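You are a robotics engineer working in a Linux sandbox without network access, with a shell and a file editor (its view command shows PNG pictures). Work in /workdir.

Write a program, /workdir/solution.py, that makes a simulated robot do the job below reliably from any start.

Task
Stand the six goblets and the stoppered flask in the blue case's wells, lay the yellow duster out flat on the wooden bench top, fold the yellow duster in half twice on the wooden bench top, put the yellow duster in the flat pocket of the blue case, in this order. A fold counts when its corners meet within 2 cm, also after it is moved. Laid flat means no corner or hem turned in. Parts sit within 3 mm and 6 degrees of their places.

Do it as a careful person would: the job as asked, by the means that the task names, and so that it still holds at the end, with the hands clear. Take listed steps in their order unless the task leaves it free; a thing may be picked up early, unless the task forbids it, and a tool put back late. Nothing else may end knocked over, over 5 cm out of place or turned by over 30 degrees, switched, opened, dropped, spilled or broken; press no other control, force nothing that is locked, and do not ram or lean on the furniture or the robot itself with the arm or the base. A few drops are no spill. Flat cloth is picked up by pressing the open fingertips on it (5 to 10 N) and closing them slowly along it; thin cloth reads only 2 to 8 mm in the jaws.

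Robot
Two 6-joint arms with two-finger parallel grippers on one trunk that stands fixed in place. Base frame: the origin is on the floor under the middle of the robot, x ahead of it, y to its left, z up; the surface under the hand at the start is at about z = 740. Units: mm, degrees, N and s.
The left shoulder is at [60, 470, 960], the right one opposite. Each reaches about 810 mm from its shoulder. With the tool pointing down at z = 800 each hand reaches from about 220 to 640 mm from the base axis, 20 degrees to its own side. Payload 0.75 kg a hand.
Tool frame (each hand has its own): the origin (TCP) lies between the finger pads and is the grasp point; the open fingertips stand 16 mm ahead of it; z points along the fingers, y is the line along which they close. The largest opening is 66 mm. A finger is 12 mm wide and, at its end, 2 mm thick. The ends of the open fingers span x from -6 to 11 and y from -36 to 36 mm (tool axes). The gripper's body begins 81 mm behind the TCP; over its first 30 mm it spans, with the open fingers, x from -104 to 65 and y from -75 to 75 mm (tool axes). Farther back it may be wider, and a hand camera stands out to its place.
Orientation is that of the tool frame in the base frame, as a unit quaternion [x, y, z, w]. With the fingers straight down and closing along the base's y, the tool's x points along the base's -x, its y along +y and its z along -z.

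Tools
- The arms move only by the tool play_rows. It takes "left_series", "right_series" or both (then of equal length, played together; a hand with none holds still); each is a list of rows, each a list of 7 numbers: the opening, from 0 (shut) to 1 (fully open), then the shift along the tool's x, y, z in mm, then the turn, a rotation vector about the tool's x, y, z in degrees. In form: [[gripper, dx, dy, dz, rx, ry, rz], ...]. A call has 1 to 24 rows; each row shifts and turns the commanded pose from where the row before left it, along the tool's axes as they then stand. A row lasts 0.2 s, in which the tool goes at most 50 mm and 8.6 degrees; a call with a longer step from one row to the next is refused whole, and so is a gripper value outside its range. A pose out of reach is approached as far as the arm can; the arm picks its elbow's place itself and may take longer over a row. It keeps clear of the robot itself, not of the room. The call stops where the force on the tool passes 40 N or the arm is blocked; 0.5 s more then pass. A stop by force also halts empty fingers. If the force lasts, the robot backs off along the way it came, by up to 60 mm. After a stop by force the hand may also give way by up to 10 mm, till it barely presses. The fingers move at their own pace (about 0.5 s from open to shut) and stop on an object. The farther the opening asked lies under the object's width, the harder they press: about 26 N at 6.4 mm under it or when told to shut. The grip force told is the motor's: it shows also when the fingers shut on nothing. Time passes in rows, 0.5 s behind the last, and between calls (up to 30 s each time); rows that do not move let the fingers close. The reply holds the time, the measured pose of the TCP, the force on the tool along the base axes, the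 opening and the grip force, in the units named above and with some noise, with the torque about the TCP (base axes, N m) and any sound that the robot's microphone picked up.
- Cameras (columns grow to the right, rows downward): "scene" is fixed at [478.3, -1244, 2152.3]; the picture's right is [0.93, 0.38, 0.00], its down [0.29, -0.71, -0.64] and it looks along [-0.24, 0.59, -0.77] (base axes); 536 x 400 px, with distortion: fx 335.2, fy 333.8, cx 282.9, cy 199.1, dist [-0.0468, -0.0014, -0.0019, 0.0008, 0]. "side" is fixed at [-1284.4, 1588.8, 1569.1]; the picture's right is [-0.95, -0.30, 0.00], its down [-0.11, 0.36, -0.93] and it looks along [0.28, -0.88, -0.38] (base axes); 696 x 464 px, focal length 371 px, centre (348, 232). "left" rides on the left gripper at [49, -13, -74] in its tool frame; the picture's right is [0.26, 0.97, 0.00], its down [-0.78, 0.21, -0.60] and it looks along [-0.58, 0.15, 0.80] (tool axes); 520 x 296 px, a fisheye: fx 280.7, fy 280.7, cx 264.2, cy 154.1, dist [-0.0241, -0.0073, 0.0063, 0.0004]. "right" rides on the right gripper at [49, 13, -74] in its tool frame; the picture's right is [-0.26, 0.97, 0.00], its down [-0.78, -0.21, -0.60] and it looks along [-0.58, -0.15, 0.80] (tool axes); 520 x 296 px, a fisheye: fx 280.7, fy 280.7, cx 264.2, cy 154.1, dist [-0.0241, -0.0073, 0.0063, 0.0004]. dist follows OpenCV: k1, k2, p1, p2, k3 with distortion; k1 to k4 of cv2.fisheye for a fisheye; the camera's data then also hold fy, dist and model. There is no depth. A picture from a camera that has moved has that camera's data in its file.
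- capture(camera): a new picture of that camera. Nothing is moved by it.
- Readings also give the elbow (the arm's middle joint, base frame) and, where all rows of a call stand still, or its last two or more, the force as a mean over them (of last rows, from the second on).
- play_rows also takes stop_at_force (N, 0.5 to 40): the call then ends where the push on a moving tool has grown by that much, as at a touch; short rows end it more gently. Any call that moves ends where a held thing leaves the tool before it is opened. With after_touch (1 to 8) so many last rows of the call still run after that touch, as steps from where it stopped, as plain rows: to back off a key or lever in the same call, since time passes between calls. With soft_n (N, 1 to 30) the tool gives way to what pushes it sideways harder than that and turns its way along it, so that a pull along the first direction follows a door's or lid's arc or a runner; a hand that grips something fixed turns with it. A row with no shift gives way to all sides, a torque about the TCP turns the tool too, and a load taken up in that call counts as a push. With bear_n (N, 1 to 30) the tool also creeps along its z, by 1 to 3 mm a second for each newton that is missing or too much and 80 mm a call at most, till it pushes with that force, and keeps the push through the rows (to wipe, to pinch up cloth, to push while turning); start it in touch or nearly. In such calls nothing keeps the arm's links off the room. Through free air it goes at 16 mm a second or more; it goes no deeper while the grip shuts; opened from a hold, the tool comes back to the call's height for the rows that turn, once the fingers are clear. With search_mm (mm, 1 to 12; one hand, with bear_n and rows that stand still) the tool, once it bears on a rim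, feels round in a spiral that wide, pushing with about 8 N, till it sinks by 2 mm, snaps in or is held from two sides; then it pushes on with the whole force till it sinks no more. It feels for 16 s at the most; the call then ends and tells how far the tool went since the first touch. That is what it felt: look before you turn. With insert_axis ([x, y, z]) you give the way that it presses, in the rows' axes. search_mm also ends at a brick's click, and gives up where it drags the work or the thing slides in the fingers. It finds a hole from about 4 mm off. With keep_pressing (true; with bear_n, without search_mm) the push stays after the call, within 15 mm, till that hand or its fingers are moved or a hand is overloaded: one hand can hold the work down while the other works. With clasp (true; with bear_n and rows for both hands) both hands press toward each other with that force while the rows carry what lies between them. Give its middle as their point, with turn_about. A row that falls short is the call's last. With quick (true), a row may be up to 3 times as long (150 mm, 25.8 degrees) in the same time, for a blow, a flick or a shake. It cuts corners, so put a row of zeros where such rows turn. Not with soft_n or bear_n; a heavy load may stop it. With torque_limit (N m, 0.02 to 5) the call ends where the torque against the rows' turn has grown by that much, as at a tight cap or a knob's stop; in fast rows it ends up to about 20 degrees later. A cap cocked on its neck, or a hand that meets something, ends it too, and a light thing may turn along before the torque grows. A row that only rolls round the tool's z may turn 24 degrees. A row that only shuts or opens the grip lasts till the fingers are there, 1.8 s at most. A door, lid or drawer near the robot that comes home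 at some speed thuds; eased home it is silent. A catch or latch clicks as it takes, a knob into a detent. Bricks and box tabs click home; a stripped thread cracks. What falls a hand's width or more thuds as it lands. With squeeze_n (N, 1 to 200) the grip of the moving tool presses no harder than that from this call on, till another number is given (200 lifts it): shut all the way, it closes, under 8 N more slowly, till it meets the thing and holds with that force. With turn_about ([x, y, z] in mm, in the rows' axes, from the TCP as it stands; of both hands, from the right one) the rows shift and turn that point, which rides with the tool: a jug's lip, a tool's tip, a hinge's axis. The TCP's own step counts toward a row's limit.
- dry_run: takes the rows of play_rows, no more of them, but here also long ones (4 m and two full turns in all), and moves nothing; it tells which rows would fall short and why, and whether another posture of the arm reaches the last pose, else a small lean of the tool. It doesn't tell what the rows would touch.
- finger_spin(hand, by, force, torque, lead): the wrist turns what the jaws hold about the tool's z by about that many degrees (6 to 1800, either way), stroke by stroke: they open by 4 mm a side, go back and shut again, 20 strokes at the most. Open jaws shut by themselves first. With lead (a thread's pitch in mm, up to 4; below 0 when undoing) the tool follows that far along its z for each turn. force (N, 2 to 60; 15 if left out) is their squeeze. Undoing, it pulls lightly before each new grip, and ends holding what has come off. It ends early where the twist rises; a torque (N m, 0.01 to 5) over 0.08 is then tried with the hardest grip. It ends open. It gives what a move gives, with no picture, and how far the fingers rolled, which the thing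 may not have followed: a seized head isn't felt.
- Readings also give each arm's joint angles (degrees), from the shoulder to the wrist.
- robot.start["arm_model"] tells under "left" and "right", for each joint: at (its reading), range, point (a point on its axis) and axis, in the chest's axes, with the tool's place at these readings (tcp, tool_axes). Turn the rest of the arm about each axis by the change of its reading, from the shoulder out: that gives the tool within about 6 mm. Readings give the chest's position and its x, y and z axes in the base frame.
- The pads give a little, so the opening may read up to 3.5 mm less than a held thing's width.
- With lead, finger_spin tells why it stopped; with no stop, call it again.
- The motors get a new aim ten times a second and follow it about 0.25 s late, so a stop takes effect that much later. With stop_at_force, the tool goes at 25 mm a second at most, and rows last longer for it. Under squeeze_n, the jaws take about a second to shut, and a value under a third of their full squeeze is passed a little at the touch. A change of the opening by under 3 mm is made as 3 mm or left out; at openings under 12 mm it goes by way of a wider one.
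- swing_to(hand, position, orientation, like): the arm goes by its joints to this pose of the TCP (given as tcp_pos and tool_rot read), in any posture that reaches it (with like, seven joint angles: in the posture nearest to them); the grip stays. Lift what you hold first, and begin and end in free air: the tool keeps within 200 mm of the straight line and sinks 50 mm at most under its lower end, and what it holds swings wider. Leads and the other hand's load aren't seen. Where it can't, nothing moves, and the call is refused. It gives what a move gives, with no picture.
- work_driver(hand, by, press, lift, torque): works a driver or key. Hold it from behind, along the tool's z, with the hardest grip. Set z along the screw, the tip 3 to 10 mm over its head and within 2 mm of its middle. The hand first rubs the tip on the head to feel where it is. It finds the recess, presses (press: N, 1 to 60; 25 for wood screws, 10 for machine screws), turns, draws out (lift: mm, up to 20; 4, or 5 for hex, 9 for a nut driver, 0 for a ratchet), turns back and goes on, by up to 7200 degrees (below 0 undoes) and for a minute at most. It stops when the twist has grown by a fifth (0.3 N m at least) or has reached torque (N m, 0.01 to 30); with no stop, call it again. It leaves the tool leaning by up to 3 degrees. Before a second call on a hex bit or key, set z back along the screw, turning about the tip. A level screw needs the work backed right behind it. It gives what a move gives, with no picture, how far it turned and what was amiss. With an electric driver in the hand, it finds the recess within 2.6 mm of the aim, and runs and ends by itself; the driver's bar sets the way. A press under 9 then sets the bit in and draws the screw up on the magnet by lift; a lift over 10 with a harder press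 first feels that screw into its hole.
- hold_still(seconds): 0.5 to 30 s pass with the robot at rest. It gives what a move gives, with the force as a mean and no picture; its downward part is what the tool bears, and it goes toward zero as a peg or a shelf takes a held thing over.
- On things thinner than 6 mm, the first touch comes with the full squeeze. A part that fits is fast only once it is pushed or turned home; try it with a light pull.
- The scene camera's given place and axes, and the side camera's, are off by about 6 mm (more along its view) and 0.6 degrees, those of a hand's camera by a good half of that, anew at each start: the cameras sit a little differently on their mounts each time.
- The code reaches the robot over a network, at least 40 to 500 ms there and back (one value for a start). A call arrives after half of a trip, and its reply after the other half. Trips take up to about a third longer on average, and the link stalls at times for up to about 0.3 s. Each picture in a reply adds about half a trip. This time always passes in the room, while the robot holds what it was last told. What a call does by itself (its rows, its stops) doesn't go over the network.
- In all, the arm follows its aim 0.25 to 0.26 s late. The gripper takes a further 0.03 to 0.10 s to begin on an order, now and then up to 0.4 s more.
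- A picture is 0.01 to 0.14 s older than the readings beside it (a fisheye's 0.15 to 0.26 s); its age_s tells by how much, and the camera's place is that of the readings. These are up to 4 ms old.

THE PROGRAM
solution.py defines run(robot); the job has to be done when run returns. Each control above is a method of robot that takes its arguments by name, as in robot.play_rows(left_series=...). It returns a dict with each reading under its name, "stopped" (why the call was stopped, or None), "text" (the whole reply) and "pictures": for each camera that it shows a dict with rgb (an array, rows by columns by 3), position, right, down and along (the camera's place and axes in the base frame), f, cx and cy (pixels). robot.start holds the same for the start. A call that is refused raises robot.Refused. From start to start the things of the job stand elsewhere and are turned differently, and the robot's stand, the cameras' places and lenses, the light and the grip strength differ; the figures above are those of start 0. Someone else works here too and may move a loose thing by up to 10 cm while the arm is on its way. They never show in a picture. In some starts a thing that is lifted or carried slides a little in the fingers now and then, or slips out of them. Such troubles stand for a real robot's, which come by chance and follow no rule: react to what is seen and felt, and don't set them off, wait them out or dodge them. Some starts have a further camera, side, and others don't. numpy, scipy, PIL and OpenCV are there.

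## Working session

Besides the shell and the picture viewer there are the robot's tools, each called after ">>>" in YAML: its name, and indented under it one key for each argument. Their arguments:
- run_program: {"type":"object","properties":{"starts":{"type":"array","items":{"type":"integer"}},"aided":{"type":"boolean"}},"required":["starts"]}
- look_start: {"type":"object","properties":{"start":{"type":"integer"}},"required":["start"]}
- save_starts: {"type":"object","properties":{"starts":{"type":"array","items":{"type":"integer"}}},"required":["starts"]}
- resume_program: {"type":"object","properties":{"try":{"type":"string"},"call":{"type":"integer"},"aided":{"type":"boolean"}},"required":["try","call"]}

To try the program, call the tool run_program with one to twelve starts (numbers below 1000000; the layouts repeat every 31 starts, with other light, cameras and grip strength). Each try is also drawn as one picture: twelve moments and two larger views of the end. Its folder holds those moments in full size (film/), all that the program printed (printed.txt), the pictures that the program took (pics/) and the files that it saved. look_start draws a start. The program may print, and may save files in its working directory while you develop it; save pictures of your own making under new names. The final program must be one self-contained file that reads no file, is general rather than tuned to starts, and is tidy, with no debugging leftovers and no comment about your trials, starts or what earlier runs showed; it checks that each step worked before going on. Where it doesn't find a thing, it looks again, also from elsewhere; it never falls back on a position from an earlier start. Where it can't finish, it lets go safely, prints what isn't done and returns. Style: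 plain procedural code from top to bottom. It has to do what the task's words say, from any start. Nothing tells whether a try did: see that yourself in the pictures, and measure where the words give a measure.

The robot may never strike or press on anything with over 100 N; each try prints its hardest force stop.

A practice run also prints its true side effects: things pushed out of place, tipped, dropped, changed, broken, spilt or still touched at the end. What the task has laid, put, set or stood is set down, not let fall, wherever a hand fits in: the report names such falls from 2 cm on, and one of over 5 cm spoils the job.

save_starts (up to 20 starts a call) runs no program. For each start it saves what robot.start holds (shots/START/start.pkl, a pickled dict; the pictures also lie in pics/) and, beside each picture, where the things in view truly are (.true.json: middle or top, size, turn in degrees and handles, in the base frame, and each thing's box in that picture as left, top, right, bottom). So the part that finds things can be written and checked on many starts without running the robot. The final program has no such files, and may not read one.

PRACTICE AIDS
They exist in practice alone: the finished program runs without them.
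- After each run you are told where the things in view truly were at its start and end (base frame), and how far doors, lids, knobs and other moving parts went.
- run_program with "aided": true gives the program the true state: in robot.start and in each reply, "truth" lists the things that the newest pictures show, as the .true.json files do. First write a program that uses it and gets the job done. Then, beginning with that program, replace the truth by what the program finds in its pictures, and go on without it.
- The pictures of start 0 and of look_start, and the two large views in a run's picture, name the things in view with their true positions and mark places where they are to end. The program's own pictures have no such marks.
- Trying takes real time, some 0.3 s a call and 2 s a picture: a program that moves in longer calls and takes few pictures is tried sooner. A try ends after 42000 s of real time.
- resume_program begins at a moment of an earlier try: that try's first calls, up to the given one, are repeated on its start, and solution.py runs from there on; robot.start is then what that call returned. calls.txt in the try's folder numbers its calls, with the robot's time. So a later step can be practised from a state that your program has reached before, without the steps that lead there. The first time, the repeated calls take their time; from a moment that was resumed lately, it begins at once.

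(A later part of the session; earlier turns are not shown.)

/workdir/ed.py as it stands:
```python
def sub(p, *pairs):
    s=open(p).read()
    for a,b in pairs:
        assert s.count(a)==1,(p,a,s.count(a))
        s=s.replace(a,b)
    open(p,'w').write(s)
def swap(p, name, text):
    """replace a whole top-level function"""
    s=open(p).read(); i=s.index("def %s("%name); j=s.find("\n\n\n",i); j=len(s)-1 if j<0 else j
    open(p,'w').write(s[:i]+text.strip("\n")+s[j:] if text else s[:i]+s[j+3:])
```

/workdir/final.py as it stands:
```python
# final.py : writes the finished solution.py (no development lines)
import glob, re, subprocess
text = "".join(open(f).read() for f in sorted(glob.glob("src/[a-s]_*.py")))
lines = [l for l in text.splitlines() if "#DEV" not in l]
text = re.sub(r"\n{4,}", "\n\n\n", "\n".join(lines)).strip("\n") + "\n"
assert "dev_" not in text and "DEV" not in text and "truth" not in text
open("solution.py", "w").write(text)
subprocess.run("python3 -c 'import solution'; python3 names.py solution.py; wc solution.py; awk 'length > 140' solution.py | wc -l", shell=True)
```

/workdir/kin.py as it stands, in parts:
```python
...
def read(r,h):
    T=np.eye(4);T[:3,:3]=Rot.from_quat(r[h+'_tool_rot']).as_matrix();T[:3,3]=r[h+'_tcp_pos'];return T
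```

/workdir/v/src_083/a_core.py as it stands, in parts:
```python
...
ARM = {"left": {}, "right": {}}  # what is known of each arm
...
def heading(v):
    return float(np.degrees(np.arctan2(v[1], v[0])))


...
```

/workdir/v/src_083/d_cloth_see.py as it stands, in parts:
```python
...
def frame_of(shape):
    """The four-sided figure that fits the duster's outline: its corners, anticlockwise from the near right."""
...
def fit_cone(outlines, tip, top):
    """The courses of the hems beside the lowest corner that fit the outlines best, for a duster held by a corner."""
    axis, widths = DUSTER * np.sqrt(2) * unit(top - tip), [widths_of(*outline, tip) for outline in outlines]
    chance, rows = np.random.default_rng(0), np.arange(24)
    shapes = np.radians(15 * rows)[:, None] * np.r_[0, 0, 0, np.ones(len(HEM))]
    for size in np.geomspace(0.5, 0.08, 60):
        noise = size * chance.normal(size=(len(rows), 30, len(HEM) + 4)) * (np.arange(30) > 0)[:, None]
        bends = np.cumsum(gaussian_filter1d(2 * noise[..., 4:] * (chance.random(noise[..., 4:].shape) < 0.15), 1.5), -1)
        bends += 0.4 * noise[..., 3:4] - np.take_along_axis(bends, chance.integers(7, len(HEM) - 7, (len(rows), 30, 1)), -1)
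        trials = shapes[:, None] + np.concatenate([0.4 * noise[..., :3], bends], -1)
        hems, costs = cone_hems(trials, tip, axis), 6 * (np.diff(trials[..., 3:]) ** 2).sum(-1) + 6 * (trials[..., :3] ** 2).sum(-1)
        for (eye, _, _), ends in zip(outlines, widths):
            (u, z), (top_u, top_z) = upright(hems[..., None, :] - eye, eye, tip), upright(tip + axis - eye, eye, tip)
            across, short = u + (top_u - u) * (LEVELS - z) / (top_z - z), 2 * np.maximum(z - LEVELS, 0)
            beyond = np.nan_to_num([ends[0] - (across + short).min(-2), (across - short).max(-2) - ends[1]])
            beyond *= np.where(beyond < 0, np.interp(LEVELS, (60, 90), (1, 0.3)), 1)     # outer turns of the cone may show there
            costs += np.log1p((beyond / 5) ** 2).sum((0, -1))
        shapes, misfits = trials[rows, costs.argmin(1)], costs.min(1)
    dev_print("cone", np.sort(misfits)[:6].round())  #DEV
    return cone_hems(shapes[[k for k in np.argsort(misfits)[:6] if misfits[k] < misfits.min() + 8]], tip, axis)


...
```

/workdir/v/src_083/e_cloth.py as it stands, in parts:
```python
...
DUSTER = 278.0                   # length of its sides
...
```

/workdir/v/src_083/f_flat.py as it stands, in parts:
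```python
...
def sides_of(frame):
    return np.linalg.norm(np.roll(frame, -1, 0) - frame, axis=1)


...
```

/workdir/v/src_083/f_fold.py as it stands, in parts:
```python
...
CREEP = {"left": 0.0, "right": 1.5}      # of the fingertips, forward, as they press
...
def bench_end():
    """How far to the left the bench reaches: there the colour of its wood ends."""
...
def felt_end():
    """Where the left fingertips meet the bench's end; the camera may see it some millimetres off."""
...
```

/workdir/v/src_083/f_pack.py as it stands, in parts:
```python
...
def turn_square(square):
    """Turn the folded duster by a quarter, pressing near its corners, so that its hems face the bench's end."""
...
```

```bash
cd /workdir && wc -l src/*.py && cat build.sh && cat src/f_fold.py
```

```text
   433 src/a_core.py
   340 src/b_see.py
    78 src/c_room.py
   278 src/d_cloth_see.py
   253 src/e_cloth.py
   326 src/f_flat.py
   269 src/f_fold.py
    86 src/f_pack.py
   398 src/g_set_see.py
   551 src/h_set.py
    36 src/i_run.py
     7 src/t_cloth.py
    28 src/t_drop.py
     7 src/t_fold.py
     6 src/t_fold1.py
     6 src/t_full.py
     7 src/t_lib.py
     7 src/t_pack.py
    23 src/t_pinch.py
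    10 src/t_plug.py
     7 src/t_plugv.py
    11 src/t_respread.py
    11 src/t_scrape.py
     5 src/t_set.py
    18 src/t_tent.py
   178 src/z_dev.py
  3379 total
#!/bin/bash
# build.sh TESTFILE [MARK.pkl ...] : development build (the mark that fits robot.start is used)
cd /workdir; cat src/[a-s]_*.py src/z_dev.py src/t_lib.py src/$1.py > solution.py; shift
if [ -n "$1" ]; then echo "RESUME = []" >> solution.py; fi
for m in "$@"; do echo "RESUME.append('$(base64 -w0 $m)')" >> solution.py; python3 -c "import pickle;print('$m call',pickle.load(open('$m','rb'))[0])"; done
python3 -c "import solution"


# ---------------------------------------------------------------- folding

# As LAYING, for cloth that hangs doubled.
HALF_LAYING = np.array([(0, 138), (24, 114), (60, 86), (104, 48), (130, 18), (144, 8)])
GAIN = 5.0                       # the half that comes to lie on top reaches so much farther there
CREEP = {"left": 0.0, "right": 1.5}      # of the fingertips, forward, as they press


def resurvey(points, share):
    """Map the duster again; it has to cover about this share of its full size."""
    shape = survey(points)
    if shape is None or not 0.86 * share < shape["area"] / DUSTER ** 2 < 1.17 * share:
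        raise Trouble("the duster does not lie as it should")
    return shape


def lengthwise(frame):
    """The heading of the frame's near and far sides."""
    return heading(frame[3] + frame[2] - frame[0] - frame[1])


def middle_pinch(hand, spot, inward):
    """A pinch just inside a side hem, with its pleat across that hem; None if out of reach."""
    poses = (pinch_pose(hand, spot + inset * inward, heading(inward) + off)
             for off, inset in product((0, -5, 5, -10, 10), (14, 22, 30, 9)))
    return next((T for T in poses if T is not None), None)


def hems_beside(hand, inward):
    """How far the near and the far hem lie from a hand's fingertips, by its own camera; nan where it cannot tell."""
    view, reaches = snap(hand), []
    view["tag"] = "hems"; view["dots"] = []  #DEV
    score, (r, g, _) = yellowness_on_bench(view), np.moveaxis(cv2.blur(view["image"], (3, 3)), -1, 0)
    score[(r < 85) | (score < 1) & (r < 1.1 * g)] = np.nan       # neither cloth nor wood
    ahead, aside = np.meshgrid(np.arange(-6, 150, 3.0), np.arange(50, 190.0), indexing="ij")
    for side in (-1, 1):
        outward = toward(heading(inward) + 90 * side * SIDE[hand])
        grid = np.r_[tip_of(hand)[:2], BENCH + 1] + ahead[..., None] * np.r_[inward, 0] + aside[..., None] * outward
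        seen = sample(score, project(view, grid), np.nan)
        edge = (seen[:, :-6] > 1) & (seen[:, 3:-3] < 1) & (seen[:, 6:] < 1) & (grid[:, :-6, 0] > BENCH_EDGE + 7)
        along, off = ahead[edge.any(1), 0], (aside[:, :-6] * edge).max(1)[edge.any(1)] + 0.5
        view["dots"] += list(np.r_[tip_of(hand)[:2], BENCH + 1] + along[:, None] * np.r_[inward, 0] + off[:, None] * outward)  #DEV
        near = np.abs(off - np.percentile((aside * (seen > 1)).max(1), 90)) < 12
        if np.sum(near) < 8:
            reaches.append(np.nan)
            continue
        slope = np.polyfit(along[near], off[near], 1)[0] * min(np.ptp(along[near]) / 120, 1) ** 2
        reaches.append(np.median((off - slope * along)[near]))
        dev_print("  hem", side, np.sum(near), "from", along[near].min(), "to", along[near].max(), "slope", round(np.degrees(slope), 1), "at", round(reaches[-1], 1))  #DEV
    dev_hems(hand, inward, reaches)  #DEV
    return np.array(reaches)


def aim_at_middle(hand, T, inward, size):
    """Look from just above the pinch T, and shift it till the cloth reaches equally far on both its sides."""
    go(hand, raised(hand, T, 150), grip=FULL)
    go(hand, raised(hand, T, 85), rest=2)
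    near, far = hems_beside(hand, inward)
    forward, tip = toward(heading(inward) + 90 * SIDE[hand])[:2], carry(T, FINGERTIP)[:2]
    halves = [half for half in (far - size / 2, size / 2 - near) if not np.isnan(half)]
    shift = np.mean(halves) + (tip_of(hand)[:2] - tip) @ forward - CREEP[hand] if halves else 0.0
    dev_print("aim", hand, "shift", round(shift, 1), "extra", 2 * CREEP[hand], "size", round(size), round(near + far, 1))  #DEV
    poses = (pinch_pose(hand, tip + np.clip(shift, -16, 16) * forward + deeper * inward, stance(T)[3] + off)
             for off, deeper in product((0, -5, 5, -10), (0, 4, -4, 8)))
    return next((P for P in poses if P is not None), None)


def folding_place(yaw):
    """Where the flat duster's middle is to lie for the right hand to reach the middle of its right hem."""
    y = board_side() + 56
    for x in range(395, 295, -5):
        if pinch_pose("right", (x + 25, y), yaw) is not None:
            return np.array([x, y]) + 122 * toward(yaw)[:2]
    raise Trouble("the right hand cannot reach the bench beside the case")


def take_middles(shape):
    """Slide the flat duster to where both hands reach it, and pinch the middles of its side hems.

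    Returns how far its far hem lies to the left of its near one."""
    yaw = 86
    goal = folding_place(yaw)
    for _ in range(8):
        frame = frame_of(shape)
        frame = np.roll(frame, -int(np.argmin([abs(wrapped(heading(frame[k - 1] - frame[k]) - yaw)) for k in range(4)])), 0)
        whole = frame[[0, 3], 0].min() > BENCH_EDGE - 5
        size, ahead = sides_of(frame)[[0, 2]].mean() if whole else DUSTER - 3, unit(frame[1] + frame[2] - frame[0] - frame[3])
        leftward = unit(frame[2] - frame[1] + whole * (frame[3] - frame[0]))
        skew, poses = 0.6 * DUSTER * ahead @ leftward, {}
        for hand, corner in (("right", frame[1]), ("left", frame[2])):
            poses[hand] = middle_pinch(hand, corner - size / 2 * ahead, -SIDE[hand] * leftward)
        dev_print("frame", frame.round().tolist(), "goal", goal.round(), "skew", round(skew, 1)); dev_report("")  #DEV
        for hand in ("right", "left"):
            if all(T is not None for T in poses.values()):
                poses[hand] = aim_at_middle(hand, poses[hand], -SIDE[hand] * leftward, size)
        if all(T is not None for T in poses.values()):
            press_on("right", poses["right"])        # so that the other pinch does not shift the cloth under it
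            if not (pinch("left", poses["left"]) and gather("right", poses["right"])):
                raise Trouble("a pinch missed")
            dev_now("pinched")  #DEV
            return skew
        park("right")
        slide(shape, goal - frame.mean(0), yaw - lengthwise(frame))
        shape = resurvey(box_round(goal, 330), 0.95)
    raise Trouble("the flat duster could not be slid within both hands' reach")


def check_halves(skew, slack):
    """Lift the pinched duster like a tent and see whether its corners would meet; if not, set it down again.

    Returns how far to the left the upper half would come to lie."""
    start = {hand: tool(hand) for hand in ARM}
    forward = np.array([max(335 - min(tip_of(hand)[0] for hand in ARM), 0), 0, 0])
    lead({hand: [raised(hand, shifted(T, forward), height) for height in (20, 40)] for hand, T in start.items()}, speed=12, rest=3)
    dev_now("tent")  #DEV
    leftward = unit((tip_of("left") - tip_of("right"))[:2])
    excess = {hand: np.diff(hems_beside(hand, -SIDE[hand] * leftward))[0] + GAIN for hand in ARM}
    skew += 0.55 * np.nan_to_num(excess["right"] - excess["left"])
    dev_print("TENT excess", {h: round(e, 1) for h, e in excess.items()}, "along", round(skew, 1))  #DEV
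    if any(np.hypot(more, skew - np.clip(skew, 0, 8)) > 14 + slack for more in excess.values()):
        ahead = np.array([leftward[1], -leftward[0], 0])
        lead({hand: [shifted(T, forward + 4 * UP - 38 * ahead)] for hand, T in start.items()}, speed=12)
        middle = (tip_of("left") + tip_of("right"))[:2] / 2
        let_go(list(ARM))
        park("right")
        drag(middle + 85 * ahead[:2], 130 * ahead[:2], across=True)
        raise Trouble("its halves came out unequal")
    return skew


def first_fold(shape, slack):
    """Lift the duster by its middle line till both halves hang together, and lay them down."""
    skew = check_halves(take_middles(shape), slack)
    lead({hand: [raised(hand, tool(hand), 110)] for hand in ARM}, speed=14)
    span, drift = length(tip_of("left") - tip_of("right")), np.clip(4 * skew, 0, 32)
    sweep([(436, 170, drift)], span - 5)
    span = stretch() - 10
    dev_print("skew", round(skew, 1), "drift", round(drift)); dev_now("hanging"); dev_mark("fold1up")  #DEV
    # Drawn down a little sideways, the upper half comes to lie that way on the lower one.
    sweep([(436 - ahead, height, drift * (1 - ahead / HALF_LAYING[-1, 0])) for ahead, height in HALF_LAYING], span, speed=14)
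    let_go(list(ARM))
    park("right")
    strip = resurvey(box_round((360, board_side() + 180), 300), 0.5)
    dev_folded("FOLD1", strip); dev_mark("fold1")  #DEV
    if np.any(sides_of(frame_of(strip)) > np.tile([DUSTER / 2 + 6, DUSTER + 14], 2) + slack):
        raise Trouble("the corners do not meet after the first fold")
    return strip


def bench_end():
    """How far to the left the bench reaches: there the colour of its wood ends."""
    for y in (520, 620, 420) if "bench end" not in WORLD else ():
        go("left", overhead(box_round((420, y), 300), 90), grip=FULL, rest=2)
        view = snap("left")
        r, _, b = np.moveaxis(view["image"] + 8, -1, 0)
        warmth = np.where(ARM["left"]["fingers"] | grown(yellowness(view) > 0.6, 3), np.nan, np.log(r / b))
        warmth = sample(warmth.astype(np.float32), project(view, level_grid(280, 520, y - 150, y + 250, BENCH, 1.0)), np.nan)
        steps = np.ma.masked_invalid(cv2.blur(warmth[:, :-8] - warmth[:, 8:], (5, 1)))
        step = np.where(steps.count(0) > 60, np.ma.median(steps, 0).filled(0), 0)
        dev_print("bench end", y - 146 + step.argmax(), step.max(), view["T"][:3, 3].round(), "board says", carry(WORLD["board"], [-45, 727, 0])[1])  #DEV
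        if step.max() > 0.1 and steps.count(0)[max(step.argmax() - 6, 0):step.argmax() + 7].min() > 60:
            WORLD["bench end"] = y - 146.0 + step.argmax()
            break
    if "bench end" not in WORLD:
        raise Trouble("the bench's left end was not found")
    return WORLD["bench end"]


def sloping(spot, height, lean, yaw=0.0):
    """The left hand's pose with its fingers leaning to the left (or right) and closing in that plane."""
    R = turn(2, yaw) @ turn(0, lean) @ aimed(0)
    return pose(np.array([spot[0], spot[1], BENCH + height]) - R @ FINGERTIP, R)


def from_outside(spot, height, yaw=0.0):
    """The left hand's pose for reaching in over the bench's end, as level as the arm can hold it."""
    poses = [sloping(spot, height, -lean, yaw) for lean in range(56, 30, -4)]
    return next((T for T in poses if reachable("left", shifted(T, (0, 45, 0)))), poses[-1])


def felt_end():
    """Where the left fingertips meet the bench's end; the camera may see it some millimetres off."""
    if "felt end" not in WORLD:
        T = from_outside((390, bench_end() + 16), -14)
        go("left", shifted(T, (0, 20, 90)), grip=0)
        move("left", T, speed=20)
        play({"left": still_rows("left", 14)}, bear_n=2, insert_axis=(-T[1, :3]).tolist())
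        WORLD["felt end"] = np.clip(tip_of("left")[1] - 1, bench_end() - 12, bench_end() + 12)
        dev_print("felt", tip_of("left").round(1), "seen", bench_end(), ARM["left"]["force"])  #DEV
        trace("left", line(tool("left"), T) + line(T, shifted(T, (0, 20, 90))))
    return WORLD["felt end"]


def slide_to_end(shape, share, size, overhang):
    """Draw the folded duster, `size` long, along the bench till its left side sticks out over the bench's end."""
    for _ in range(8):
        frame = frame_of(shape)
        along = toward(lengthwise(frame))[:2]
        if frame[:, 1].max() > bench_end():      # what droops looks shorter than it is
            frame[2:] += (size - (frame[2:].mean(0) - frame[:2].mean(0)) @ along) * along
        end = frame[2:].mean(0)
        shift, swivel = np.array([np.clip(end[0], 345, 395), bench_end() + overhang]) - end, 90 - lengthwise(frame)
        dev_print("to end", shift.round(), round(swivel), "size", round(size))  #DEV
        if -5 < shift[1] < 5 and abs(swivel) < 5 and abs(shift[0]) < 15:
            return frame
        if shift[1] > 150:
            shift = shift * min(1, 170 / length(shift), (shift[1] - 40) / shift[1])
        arm = -58 * along if shift[1] > 0 else -(size - 40) * along
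        drag(end + arm, shift + turn(2, swivel)[:2, :2] @ arm - arm, swivel, across=True)
        shape = resurvey(frame + shift, share)
    raise Trouble("the folded duster could not be slid to the bench's end")


def clamp_end(shape, share, inset):
    """Slide the folded duster to the bench's end, and clamp what sticks out `inset` from its far corner.

    The lower finger comes up under the cloth, which may droop, and stays there while the jaws shut."""
    size = min(sides_of(frame_of(shape))[[1, 3]].mean(), DUSTER if share > 0.3 else DUSTER / 2 + 8)
    end = felt_end()
    for overhang in (23, 18, 27, 21):
        frame = slide_to_end(shape, share, size, overhang)
        dev_folded("at end", shape, frame); WORLD["frame"] = frame; dev_mark("atend%d" % round(1 / share))  #DEV
        outward = np.r_[unit(frame[2] - frame[1]), 0]
        yaw = heading(outward) - 90
        spot = frame[2] + inset * unit(frame[3] - frame[2])
        T = from_outside(spot + (end + 2 - spot[1]) * outward[:2], 1, yaw)
        widths, upper = np.linspace(FULL, 0, 8), T[:3, 1] * np.sign(T[2, 1])
        closing = [shifted(T, width / 2 * upper) for width in widths]
        low = shifted(closing[0], 1.5 * outward + (12 - FULL * upper[2]) * UP)
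        before = shifted(low, 55 * outward + 12 * UP)
        go("left", shifted(before, 110 * UP), grip=FULL)
        trace("left", line(tool("left"), before) + line(before, low, 14) + line(low, closing[0], 12), rest=1)
        trace("left", closing, grips=widths, rest=3)
        dev_print("clamp tip", tip_of("left").round(1), ARM["left"]["width"], ARM["left"]["force"], stance(T).round()); dev_now("clamped")  #DEV
        if holds_cloth("left") and ARM["left"]["width"] < 2.5 + 1.4 / share:       # thicker cloth is bunched
            return frame, stance(T)[4]
        unclamp()
        drag(frame[:2].mean(0) + 40 * outward[:2], -60 * outward[:2], across=True)
        shape = resurvey(frame - 60 * outward[:2], share)
    raise Trouble("the clamp at the bench's end missed")


def unclamp():
    set_grip("left", 16)
    T = tool("left")
    trace("left", line(T, shifted(T, -45 * T[:3, 2]), 9))
    lead({"left": [raised("left", tool("left"), 60)]})


def checked_square(square, slack):
    """Layers that do not lie on one another make a side of the twice folded duster too long or too short."""
    if np.abs(sides_of(frame_of(square)) - DUSTER / 2 - 1).max() > 11 + slack:
        raise Trouble("the corners do not meet after the second fold")
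    return square


def second_fold(strip, slack):
    """Clamp one end of the strip and carry it over to the other end, corners onto corners."""
    frame, lean = clamp_end(strip, 0.5, 52)
    way, tip = unit(frame[1] - frame[2]), tip_of("left")[:2]
    yaw, reach = heading(way) + 90, (frame[1:3].mean(0) - tip) @ way - (felt_end() - bench_end()) - 3.5
    lead({"left": [sloping(tip + reach * (1 - np.cos(a)) * way, 4 + 4 * a / np.pi + 0.88 * reach * np.sin(a) ** 1.4,
                           (50 + lean) * a / np.pi - lean, yaw) for a in np.linspace(0, np.pi, 29)[1:]]}, speed=30, rest=1)
    unclamp()
    square = resurvey(box_round(frame.mean(0) + 70 * way, 190), 0.25)
    dev_folded("FOLD2", square); dev_mark("fold2")  #DEV
    return checked_square(square, slack)
```

```bash
cd /workdir && cat src/f_pack.py src/i_run.py && cat v/f2.py && cat src/t_full.py
```

```text
# ---------------------------------------------------------------- into the pocket

# The way of the clamp beside the corners, from the pocket's middle. Its last stroke draws out a lengthwise pleat.
INTO_POCKET = [(-16, -66, 122), (-12, -50, 102), (-5, -18, 72), (3, 15, 42), (8, 36, 18), (12, 44, 9), (37, 45, 9)]


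def turn_square(square):
    """Turn the folded duster by a quarter, pressing near its corners, so that its hems face the bench's end."""
    frame = frame_of(square)
    spot = frame[1] + 58 * unit(frame.mean(0) - frame[1])
    goal = np.array([405, min(spot[1] + 170, bench_end() - 55)])
    if not drag(spot, goal - spot, 180 - lengthwise(frame), opening=44, across=True):
        raise Trouble("the folded duster is out of reach")
    square = resurvey(box_round(goal - 30, 190), 0.25)
    dev_folded("turned", square)  #DEV
    return square


def over_pocket(x, y, height):
    """The left hand's pose over a place in the pocket, leaning as far as the reach needs."""
    spot = carry(WORLD["case"], POCKET_MIDDLE + (x, y, 0))
    for lean in range(20, 80, 2):
        T = sloping(spot, POCKET - BENCH + height, -lean, heading(WORLD["case"][:3, 0]))
        if reachable("left", shifted(T, 10 * toward(bearing("left", spot)))):
            return T
    return None


def look_into_pocket():
    go("left", overhead(box_round(carry(WORLD["case"], POCKET_MIDDLE), 200), 135), grip=FULL, rest=2)
    view = snap("left")
    refind_case(view)
    return shape_from(bench_map(view, POCKET + 4))


def carry_to_pocket(square, slack):
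    """Clamp all layers of the square beside their corners, and bring it to the pocket."""
    look_into_pocket()
    clamp_end(checked_square(turn_square(square), slack + 1), 0.25, 38)
    lay_in_pocket()


def lay_in_pocket():
    """Lift the clamped square and draw it down into the pocket from the right to the left."""
    tip = tip_of("left")[:2]
    lead({"left": [sloping(tip - (0, back), height, lean) for back, height, lean in ((10, 60, -30), (50, 150, -20), (110, 210, -20))]}, speed=14)
    lead({"left": [over_pocket(-10, -55, 190)]}, speed=22, rest=5)
    lead({"left": [over_pocket(*station) for station in INTO_POCKET]}, speed=12, rest=1)
    unclamp()


def in_pocket(slack):
    """Look whether the duster lies wholly in the pocket, with its layers still on one another."""
    shape = look_into_pocket()
    dev_shape(shape, None, "glance"); dev_folded("PACKED", shape); dev_mark("packed")  #DEV
    dev_print("room", shape and np.r_[POCKET_SIZE / 2 + pocket_places(shape["outline"]).min(0), POCKET_SIZE / 2 - pocket_places(shape["outline"]).max(0)].round())  #DEV
    return (shape is not None and shape["area"] > 0.19 * DUSTER ** 2 and sides_of(frame_of(shape)).max() < DUSTER / 2 + 17 + slack
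            and np.all(np.abs(pocket_places(shape["outline"])) < POCKET_SIZE / 2 + 3))


def see_to_duster():
    """Lay the duster out, fold it twice and put it in the pocket; after a mishap, begin again."""
    WORLD["rods"] = [(carry(WORLD["case"], (x, y, POCKET)), carry(WORLD["case"], (x, y, 885 if radius > 20 else 830)), radius + 3)
                     for x, y, radius in WELLS]
    park("right")
    for attempt in range(20):
        try:
            shape = iron(find_duster())
            if shape is None:
                continue
            if not lies_flat(shape, min(2 + 0.4 * attempt, 6)):
                dev_print("SPREAD"); dev_budget()  #DEV
                spread(shape, attempt)
                continue
            dev_report("FLAT"); dev_mark("flat")  #DEV
            slack = 0.3 * attempt
            carry_to_pocket(second_fold(first_fold(shape, slack), slack), slack)
            if in_pocket(slack):
                return
        except Trouble as trouble:
            print("The duster is begun again: %s." % trouble)
            dev_print("MISHAP", trouble); dev_now("mishap")  #DEV
            put_duster_down()
    raise Trouble("the duster has been begun too often")


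# ---------------------------------------------------------------- the job

def get_ready(robot):
    """Let each arm learn its errors from the case, with the other one out of its way."""
    wake_up(robot)
    for hand in ("right", "left"):
        park(OTHER[hand])
        calibrate(hand)
    park("left")


def let_go_safely():
    """Set down whatever is still held, and take both hands clear."""
    if ARM["right"]["grip"] == 0 and holding():
        lower_by_touch()
    put_duster_down()


def run(robot):
    undone = ["the goblets and the stoppered flask are not all in their wells", "the duster is not folded and in the pocket"]
    try:
        get_ready(robot)
        stand_set()
        undone.pop(0)
        see_to_duster()
        print("The job is done.")
    except Trouble as trouble:
        print("Stopped, because %s. Not done: %s." % (trouble, "; ".join(undone)))
        dev_print("STOPPED", trouble)  #DEV
    try:
        let_go_safely()
    except Trouble as trouble:
        print("The hands are not both clear: %s." % trouble)
        dev_print("NOT CLEAR", trouble)  #DEV
from t1 import *
import re, os
C=lambda l:np.array(eval(re.search(r'corners (\[\[.*?\]\])',l)[1]),float)
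I=lambda v:str(np.round(v).astype(int).tolist()).replace(' ','')
for r in sorted(sum([glob.glob('/workdir/runs/%s*'%a) for a in sys.argv[1:]],[])):
    if not os.path.exists(r+'/mark_fold2.pkl'): continue
    n,arm,W=pickle.load(open(r+'/mark_atend2.pkl','rb')); L=open(r+'/log.txt').read().splitlines()
    i=[k for k,l in enumerate(L) if 'MARK atend2' in l][-1]; j=[k for k in range(i,len(L)) if '] FOLD2' in L[k]]
    if not j: continue
    a=C(L[i-1]); cl=C([l for l in L[i:j[0]] if '] clamped open' in l][0]); f=C(L[j[0]])
    tip=np.array(re.search(r'clamp tip \[(.*?)\]',[l for l in L[i:j[0]] if 'clamp tip' in l][0])[1].split(),float)
    R=np.argsort(a[:,1])[:2]; Lf=np.argsort(a[:,1])[2:]; fr=W['frame']
    by=W['true_case'][1]-93; end=carry(W['board']@pose(-W['true_case']),[400,by+820,740])[1]
    way=unit(fr[1]-fr[2]); reach=(fr[1:3].mean(0)-tip[:2])@way-(W['felt end']-W['bench end'])-3.5; dest=tip[:2]+2*reach*way
    over=np.hypot(cl[Lf,1]-end-2,cl[Lf,2]-741)
    print(r[-11:],'end seen %+.0f felt %+.0f tip %+.0f'%(W['bench end']-end,W['felt end']-end,tip[1]-end),'| Rcorner seen-true',I(fr[1]-a[R,:2].mean(0)),'Lx',I(fr[2][0]-a[Lf,0].mean()),'moved',I((cl-a)[R,:2].mean(0)),I((f-cl)[R,:2].mean(0)),
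      '| over assumed %.0f true'%(fr[2,1]-tip[1]),I(over),'aside',I(cl[Lf,0].mean()-tip[0]),'| land-dest',I(f[Lf,:2].mean(0)-dest),'| ERR',I((f[Lf]-f[R])[:,:2].mean(0)))
    rows=globals().setdefault('rows',[]); sd=eval(re.search(r'sides (\[.*?\])',L[i-1])[1])
    rows.append(((tip[:2]-fr[2])@way, W['felt end']-W['bench end'], tip[1]-W['felt end'], heading(way)+90, (fr[1]-tip[:2])@way, (f[Lf]-f[R])[:,1].mean()))
X=np.array(rows); print(X.round(1).tolist()); y=X[:,-1]; print('sd',y.std().round(1), 'mean', X.mean(0))
for cols in ([0],[0,1],[0,4],[0,1,4],[0,1,3],[0,1,2,3,4]):
    A=np.c_[X[:,cols]-X[:,cols].mean(0),np.ones(len(X))]; c=np.linalg.lstsq(A,y,rcond=None)[0]; print(cols,np.round(c,2).tolist(),'res %.1f'%np.sqrt(((A@c-y)**2).sum()/(len(y)-A.shape[1])))


def main(robot):
    DEV["until"] = 2100
    JOB(robot)
    dev_now("END")
```

```bash
cd /workdir/v && ls ../runs | tail -80 | tr '\n' ' '; python3 f2.py 07 08 2>&1 | tail -9 | cut -c1-1500
```

```text
059_start10 059_start13 059_start3 059_start4 060_start13 060_start3 061_start13 061_start3 062_start13 063_start3 064_start3 065_start3 066_start3 067_start3 068_start3 069_start3 070_start3 071_start3 072_start3 073_start3 074_start3 075_start1 075_start20 075_start22 076_start22 077_start22 078_start20 079_start10 079_start13 079_start14 079_start19 079_start2 079_start24 079_start4 079_start9 080_start0 080_start10 080_start13 080_start14 080_start19 080_start2 080_start22 080_start24 080_start3 080_start4 080_start7 080_start9 081_start14 082_start1 082_start11 082_start12 082_start15 082_start2 082_start21 082_start29 082_start3 082_start5 082_start6 082_start8 082_start9 083_start11 083_start15 083_start16 083_start17 083_start18 083_start23 083_start25 083_start26 083_start27 083_start28 083_start3 083_start30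 084_start23 085_start23 086_start23 087_start16 088_start9 089_start27 090_start23 091_start9 /082_start9 end seen -1 felt -0 tip +1 | Rcorner seen-true [4,-8] Lx 6 moved [0,0] [0,-2] | over assumed 21 true [20,27] aside 46 | land-dest [48,-30] | ERR [6,2]
[[34.4, -5.2, -0.5, -0.0, 244.0, -1.0], [20.7, 2.4, 2.8, -2.3, 262.9, -4.0], [13.9, 5.9, 1.2, -0.4, 262.0, -13.0], [20.3, 3.1, 1.0, 0.0, 256.6, -2.5], [19.3, -1.3, 0.5, 2.3, 259.4, 5.5], [13.6, 2.7, 1.8, -4.0, 264.6, -9.0], [21.7, 1.0, 0.1, -1.3, 260.1, 0.0], [14.3, 3.7, 1.4, -2.9, 265.4, -10.0], [15.4, 3.7, 0.3, -2.5, 264.8, -4.5], [19.2, 1.5, 2.8, -3.8, 259.5, 4.0], [20.7, 1.9, -0.8, -3.9, 260.1, -11.5], [32.7, -2.1, 0.4, -0.7, 254.4, 11.0], [16.6, 6.6, 0.8, 0.9, 261.3, -7.0], [16.0, 4.1, 0.9, -1.3, 261.3, -1.0], [14.8, 2.3, -0.4, -0.2, 262.0, 1.0], [18.6, -0.2, 0.1, -2.2, 262.0, -8.5], [25.2, 0.6, 0.6, -4.0, 262.9, 8.0], [19.2, 0.7, 0.3, 1.3, 259.5, -4.5], [32.3, 0.2, 0.1, -1.8, 255.6, 8.5], [25.0, 1.1, 1.1, -4.2, 259.3, 1.5]]
sd 6.7 mean [ 20.7   1.6   0.7  -1.6 259.9  -1.9]
[0] [0.71, -1.85] res 5.4
[0, 1] [0.61, -0.31, -1.85] res 5.5
[0, 4] [1.05, 0.57, -1.85] res 5.3
[0, 1, 4] [0.92, -0.58, 0.66, -1.85] res 5.4
[0, 1, 3] [0.62, -0.27, 0.23, -1.85] res 5.7
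[0, 1, 2, 3, 4] [1.17, -0.74, 1.63, 1.27, 1.05, -1.85] res 5.1
```

```bash
cd /workdir/v && cat > /tmp/r.py <<'E'
import numpy as np
X=np.array([[34.4, -5.2, -0.5, -0.0, 244.0, -1.0], [20.7, 2.4, 2.8, -2.3, 262.9, -4.0], [13.9, 5.9, 1.2, -0.4, 262.0, -13.0], [20.3, 3.1, 1.0, 0.0, 256.6, -2.5], [19.3, -1.3, 0.5, 2.3, 259.4, 5.5], [13.6, 2.7, 1.8, -4.0, 264.6, -9.0], [21.7, 1.0, 0.1, -1.3, 260.1, 0.0], [14.3, 3.7, 1.4, -2.9, 265.4, -10.0], [15.4, 3.7, 0.3, -2.5, 264.8, -4.5], [19.2, 1.5, 2.8, -3.8, 259.5, 4.0], [20.7, 1.9, -0.8, -3.9, 260.1, -11.5], [32.7, -2.1, 0.4, -0.7, 254.4, 11.0], [16.6, 6.6, 0.8, 0.9, 261.3, -7.0], [16.0, 4.1, 0.9, -1.3, 261.3, -1.0], [14.8, 2.3, -0.4, -0.2, 262.0, 1.0], [18.6, -0.2, 0.1, -2.2, 262.0, -8.5], [25.2, 0.6, 0.6, -4.0, 262.9, 8.0], [19.2, 0.7, 0.3, 1.3, 259.5, -4.5], [32.3, 0.2, 0.1, -1.8, 255.6, 8.5], [25.0, 1.1, 1.1, -4.2, 259.3, 1.5]])
o,d,t,h,A,e=X.T
old=A-o-2*d-7
best=old+e
for name,f in dict(old=old,summ=A-.15*o-1.3*d,reg=A-.2*o-2.5*d,mid=A-.3*o-2*d,noo=A-2*d,nod=A-.3*o,c=A*0, a=A, x=A-0.4*o-2*d).items():
    r=best-f; print(name,'const %.1f sd %.1f'%(r.mean(),r.std()), 'without first: %.1f %.1f'%(r[1:].mean(),r[1:].std()), np.abs(r-r.mean()).max().round(1))
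E
python3 /tmp/r.py; python3 f2.py 07 08 2>&1 | head -20 | cut -c1-220
```

```text
old const -1.9 sd 6.7 without first: -1.9 6.9 12.8
summ const -27.6 sd 5.4 without first: -27.3 5.3 10.6
reg const -24.6 sd 5.3 without first: -23.9 4.5 13.5
mid const -23.3 sd 5.1 without first: -22.9 4.8 9.7
noo const -29.5 sd 5.4 without first: -28.9 4.7 12.9
nod const -26.6 sd 7.6 without first: -26.9 7.7 14.9
c const 227.1 sd 7.3 without first: 227.9 6.6 15.1
a const -32.8 sd 6.8 without first: -32.9 6.9 14.6
x const -21.3 sd 5.2 without first: -20.9 5.0 9.7
/072_start3 end seen +8 felt +3 tip +3 | Rcorner seen-true [1,1] Lx 1 moved [1,5] [0,1] | over assumed 34 true [15,25] aside 44 | land-dest [53,-27] | ERR [2,-1]
/075_start1 end seen -1 felt +2 tip +5 | Rcorner seen-true [12,-9] Lx 17 moved [0,0] [0,2] | over assumed 19 true [22,17] aside 33 | land-dest [40,-28] | ERR [3,-4]
075_start20 end seen -5 felt +1 tip +2 | Rcorner seen-true [11,-8] Lx 27 moved [0,1] [0,0] | over assumed 14 true [15,30] aside 23 | land-dest [29,-37] | ERR [-11,-13]
079_start14 end seen -4 felt -1 tip -0 | Rcorner seen-true [4,-7] Lx 3 moved [2,2] [3,-2] | over assumed 20 true [16,28] aside 44 | land-dest [47,-30] | ERR [-4,-2]
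/080_start0 end seen +1 felt -0 tip +0 | Rcorner seen-true [13,-2] Lx 16 moved [0,0] [0,-1] | over assumed 21 true [17,21] aside 36 | land-dest [29,-14] | ERR [-10,6]
080_start10 end seen -0 felt +3 tip +4 | Rcorner seen-true [13,-7] Lx 17 moved [0,1] [4,-2] | over assumed 10 true [15,16] aside 34 | land-dest [43,-32] | ERR [3,-9]
080_start13 end seen -3 felt -2 tip -2 | Rcorner seen-true [3,-9] Lx 4 moved [0,0] [0,-2] | over assumed 21 true [16,21] aside 48 | land-dest [48,-25] | ERR [1,0]
080_start14 end seen -5 felt -2 tip -0 | Rcorner seen-true [4,-10] Lx 4 moved [2,2] [1,0] | over assumed 12 true [12,16] aside 50 | land-dest [42,-30] | ERR [-8,-10]
080_start19 end seen -7 felt -3 tip -3 | Rcorner seen-true [17,-12] Lx 8 moved [0,0] [0,-4] | over assumed 13 true [14,15] aside 44 | land-dest [48,-29] | ERR [15,-4]
080_start22 end seen -1 felt +1 tip +4 | Rcorner seen-true [6,-1] Lx 7 moved [0,1] [1,2] | over assumed 16 true [16,18] aside 44 | land-dest [47,-24] | ERR [3,4]
080_start24 end seen -1 felt +1 tip +0 | Rcorner seen-true [4,-9] Lx 10 moved [0,3] [1,-4] | over assumed 17 true [19,31] aside 43 | land-dest [47,-38] | ERR [2,-12]
/080_start4 end seen +3 felt +1 tip +1 | Rcorner seen-true [7,-5] Lx 2 moved [0,0] [0,-2] | over assumed 32 true [19,27] aside 46 | land-dest [52,-23] | ERR [8,11]
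/080_start7 end seen -8 felt -1 tip -0 | Rcorner seen-true [11,-7] Lx 10 moved [0,4] [0,-2] | over assumed 17 true [21,21] aside 44 | land-dest [44,-35] | ERR [2,-7]
/082_start1 end seen -2 felt +2 tip +3 | Rcorner seen-true [12,-8] Lx 12 moved [0,0] [0,-2] | over assumed 15 true [17,25] aside 40 | land-dest [45,-27] | ERR [8,-1]
082_start12 end seen +0 felt +3 tip +2 | Rcorner seen-true [10,-3] Lx 13 moved [0,0] [0,0] | over assumed 15 true [14,19] aside 37 | land-dest [40,-23] | ERR [-2,1]
/082_start2 end seen +0 felt +0 tip +0 | Rcorner seen-true [10,-8] Lx 5 moved [0,2] [2,1] | over assumed 17 true [17,26] aside 48 | land-dest [48,-25] | ERR [8,-8]
082_start21 end seen +1 felt +2 tip +2 | Rcorner seen-true [8,-6] Lx 8 moved [0,3] [-2,-2] | over assumed 22 true [13,18] aside 44 | land-dest [47,-22] | ERR [10,8]
/082_start5 end seen -3 felt -3 tip -2 | Rcorner seen-true [2,-9] Lx 1 moved [0,1] [0,-3] | over assumed 20 true [18,27] aside 50 | land-dest [54,-24] | ERR [5,-4]
/082_start8 end seen +1 felt +1 tip +1 | Rcorner seen-true [5,-4] Lx 2 moved [-1,1] [0,-3] | over assumed 31 true [17,25] aside 48 | land-dest [51,-30] | ERR [8,8]
/082_start9 end seen -1 felt -0 tip +1 | Rcorner seen-true [4,-8] Lx 6 moved [0,0] [0,-2] | over assumed 21 true [20,27] aside 46 | land-dest [48,-30] | ERR [6,2]
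```

```bash
cd /workdir && cat > /tmp/e.py <<'E'
from ed import *
sub('src/f_fold.py',
('''    yaw, reach = heading(way) + 90, (frame[1:3].mean(0) - tip) @ way - (felt_end() - bench_end()) - 3.5
''','''    beyond = 23.2 + 0.3 * (tip - frame[2]) @ way        # the drooping end is seen less surely than its usual length is known
    yaw, reach = heading(way) + 90, ((frame[1] - tip) @ way - beyond) / 2 - (felt_end() - bench_end())
'''),
('''    if any(np.hypot(more, skew - np.clip(skew, 0, 8)) > 14 + slack for more in excess.values()):
''','''    if any(np.hypot((more - 3) / 9.5, (skew - 1.5) / 11) > 1 + slack / 10 for more in excess.values()):
        for hand, more in excess.items():
            ARM[hand]["aim beyond"] = np.clip(ARM[hand].get("aim beyond", 0) + np.clip(np.nan_to_num(more - 3) / 4, -3, 3), -6, 6)
'''),
('''- CREEP[hand] if halves else 0.0
''','''- CREEP[hand] if halves else 0.0
    shift += ARM[hand].get("aim beyond", 0)
'''),
('DUSTER + 14], 2) + slack','DUSTER + 10.5], 2) + slack'),
('''    if np.abs(sides_of(frame_of(square)) - DUSTER / 2 - 1).max() > 11 + slack:''','''    if np.abs(sides_of(frame_of(square)) - DUSTER / 2).max() > 10 + slack:'''))
sub('src/f_pack.py',('range(20)','range(24)'),('slack = 0.3 * attempt','slack = 0.4 * max(attempt - 6, 0)'),('turn_square(square), slack + 1)','turn_square(square), slack + 2)'))
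E
python3 /tmp/e.py 2>&1 || PYTHONPATH=. python3 /tmp/e.py; grep -n "yaw_of" src/*.py | head; grep -n "DUSTER =" src/*.py; python3 v/folds.py 082 2>&1 | cut -c1-200 | head -80
```

```text
src/e_cloth.py:15:def yaw_of(hand):
src/e_cloth.py:133:    dev_print("pinch", hand, carry(T, FINGERTIP).round(), "yaw", round(yaw_of(hand)), "tilt", round(np.degrees(np.arccos(-T[2, 2]))), "down", gap(tool(hand), T).round(1), ARM[hand]["force"])  #DEV
src/e_cloth.py:5:DUSTER = 278.0                   # length of its sides
/082_start1 skew 4.1 true 6 | 9.5 -2.2 along -2.3 drift 0 hang dz R -4 L 0 | R [9,8] L [6,7] [137,288,143,278]
      clamped from bottom corner: ('R', '[9,9]', 'L', '[6,7]')
      FOLD2   from bottom corner: ['[10,7]', '[14,-3]', '[12,8]']
      turned  from bottom corner: ['[-7,10]', '[2,15]', '[-9,13]']
      PACKED  from bottom corner: ['[3,2]', '[12,3]', '[1,3]']
082_start12 skew 4.8 true 3 | 7.6 5.9 along 3.8 drift 15 hang dz R 6 L -3 | R [4,-1] L [6,-5] [144,284,141,278]
      clamped from bottom corner: ('R', '[5,-1]', 'L', '[7,-5]')
      FOLD2   from bottom corner: ['[5,-1]', '[3,1]', '[-2,0]']
      turned  from bottom corner: ['[2,5]', '[-1,3]', '[-1,-2]']
      PACKED  from bottom corner: ['[6,3]', '[3,1]', '[3,-8]']
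/082_start2 skew 7.8 true 12 | 7.1 nan along 7.8 drift 31 hang dz R 15 L 0 | R [64,33] L [9,28] [158,309,131,285]
/082_start2 skew 7.8 true 6 | 11.9 11.3 along 7.4 drift 30 hang dz R 1 L 1 | R [15,8] L [5,6] [134,287,142,283]
      clamped from bottom corner: ('R', '[15,9]', 'L', '[5,7]')
      FOLD2   from bottom corner: ['[15,9]', '[17,-10]', '[13,2]']
      turned  from bottom corner: ['[-11,16]', '[7,18]', '[-4,14]']
      PACKED  from bottom corner: ['[2,2]', '[21,1]', '[9,-1]']
082_start21 skew 1.1 true -5 | 7.0 3.8 along -0.7 drift 0 hang dz R 1 L 0 | R [6,3] L [5,1] [140,280,140,278]
      clamped from bottom corner: ('R', '[6,3]', 'L', '[4,-3]')
      FOLD2   from bottom corner: ['[3,0]', '[13,7]', '[11,9]']
      turned  from bottom corner: ['[-1,3]', '[-9,11]', '[-12,10]']
      PACKED  from bottom corner: ['[2,0]', '[-5,7]', '[-9,6]']
/082_start5 skew 9.2 true 11 | 9.1 2.9 along 5.8 drift 23 hang dz R -6 L 3 | R [7,5] L [7,8] [139,284,143,280]
      clamped from bottom corner: ('R', '[7,6]', 'L', '[4,8]')
      FOLD2   from bottom corner: ['[6,4]', '[8,-9]', '[8,4]']
      turned  from bottom corner: ['[-4,6]', '[9,9]', '[-5,8]']
      PACKED  from bottom corner: ['[3,0]', '[15,0]', '[2,0]']
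/082_start8 skew 0.6 true 7 | 9.1 4.4 along -2.0 drift 0 hang dz R -7 L 3 | R [2,3] L [5,6] [140,286,142,280]
      clamped from bottom corner: ('R', '[2,3]', 'L', '[3,8]')
      FOLD2   from bottom corner: ['[3,3]', '[9,5]', '[9,15]']
      turned  from bottom corner: ['[-3,3]', '[-6,9]', '[-16,9]']
      PACKED  from bottom corner: ['[5,-3]', '[3,0]', '[-6,-1]']
/082_start9 skew 3.2 true 16 | nan nan along 3.2 drift 13 hang dz R -1 L 1 | R [3,5] L [4,5] [139,281,141,283]
      clamped from bottom corner: ('R', '[3,6]', 'L', '[4,6]')
      FOLD2   from bottom corner: ['[4,5]', '[9,-1]', '[8,9]']
      turned  from bottom corner: ['[-5,3]', '[0,9]', '[-10,8]']
      PACKED  from bottom corner: ['[3,-2]', '[8,1]', '[1,0]']
```

```bash
cd /workdir && sed -n 12,20p src/e_cloth.py && cat > /tmp/e.py <<'E'
import re
s=open('src/e_cloth.py').read()
m=re.search(r'def yaw_of\(hand\):\n(?:    .*\n)+\n\n',s)
open('src/e_cloth.py','w').write(s.replace(m[0],''))
open('src/z_dev.py','a').write('\n\n'+m[0].rstrip()+'\n')
E
python3 /tmp/e.py; python3 final.py; ./build.sh t_full; cp -r src v/src_092; df -h /workdir | tail -1; du -sh runs
```

```text
    return carry(tool(hand), FINGERTIP)


def yaw_of(hand):
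    return heading(tool(hand)[:2, 1]) - 90


def nearest_yaw(hand, spot, pleat):
    """Of the two yaws that make a pleat along `pleat`, the one that twists the wrist less."""
unused: ['gripper_body']
twice: set()
  2968  19612 143531 solution.py
4
/dev/vda        252G  4.5G   77G   6% /
2.7G	runs
```

>>> run_program:
  starts: [31,35,38,41,44,45,47,48,49,50,51,53]
  aided: true

```text
start 31: the program ran to its end; ended at 2140 s after 932 calls; force stops 0; side effects: duster is still touched; picture: runs/092_start31/film.png
truly, at the start (base frame, mm): small goblet middle [298.0, -294.0, 782.0], turned -166.0 degrees; small goblet middle [320.0, -360.0, 782.0], turned -90.0 degrees; small goblet middle [403.0, -401.0, 782.0], turned -44.0 degrees; small goblet middle [371.0, -333.0, 782.0], turned 104.0 degrees; small goblet middle [476.0, -309.0, 782.0], turned 21.0 degrees; small goblet middle [460.0, -360.0, 782.0], turned -90.0 degrees; engraved flask middle [555.0, -275.0, 805.0], turned -90.0 degrees; flask stopper middle [586.0, -402.0, 771.0], turned -147.0 degrees; yellow duster middle [487.0, 283.0, 756.0], its own corners [[417.0, 275.0, 741.0], [419.0, 335.0, 764.0], [610.0, 336.0, 741.0], [460.0, 209.0, 745.0]], 25% lying open; wooden bench top top [630.0, 10.0, 740.0], turned 90.0 degrees; flat pocket of the blue case top [384.0, -117.0, 756.0], turned 90.0 degrees; goblet set board middle [445.0, -210.0, 753.0], turned -90.0 degrees; blue presentation case middle [445.0, -117.0, 767.0], turned -90.0 degrees
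truly, at the end (base frame, mm): small goblet middle [562.0, -192.0, 798.0], turned -167.0 degrees; small goblet middle [504.0, -192.0, 798.0], turned -114.0 degrees; small goblet middle [504.0, -144.0, 798.0], turned 16.0 degrees; small goblet middle [504.0, -96.0, 798.0], turned 151.0 degrees; small goblet middle [562.0, -48.0, 798.0], turned -3.0 degrees; small goblet middle [504.0, -48.0, 798.0], turned -66.0 degrees; engraved flask middle [562.0, -120.0, 821.0], turned -78.0 degrees; flask stopper middle [562.0, -120.0, 883.0], turned -99.0 degrees; yellow duster middle [393.0, -11.0, 1326.0], its own corners [[364.0, 17.0, 1334.0], [383.0, 32.0, 1331.0], [421.0, -12.0, 1188.0], [428.0, -15.0, 1190.0]], 11% lying open; wooden bench top top [630.0, 10.0, 740.0], turned 90.0 degrees; flat pocket of the blue case top [383.0, -120.0, 756.0], turned 90.0 degrees
The duster is begun again: the corners do not meet after the second fold.
k")
                      ^^^^^^^^^^^^^^^^^^^^^^^^^^^^^^
SystemError: dev clock

start 35: the simulator could not run this start; take another

start 38: the simulator could not run this start; take another

start 41: the simulator could not run this start; take another

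start 44: the simulator could not run this start; take another

start 45: the simulator could not run this start; take another

start 47: the simulator could not run this start; take another

start 48: the simulator could not run this start; take another

start 49: the simulator could not run this start; take another

start 50: the simulator could not run this start; take another

start 51: the simulator could not run this start; take another

start 53: the simulator could not run this start; take another
```

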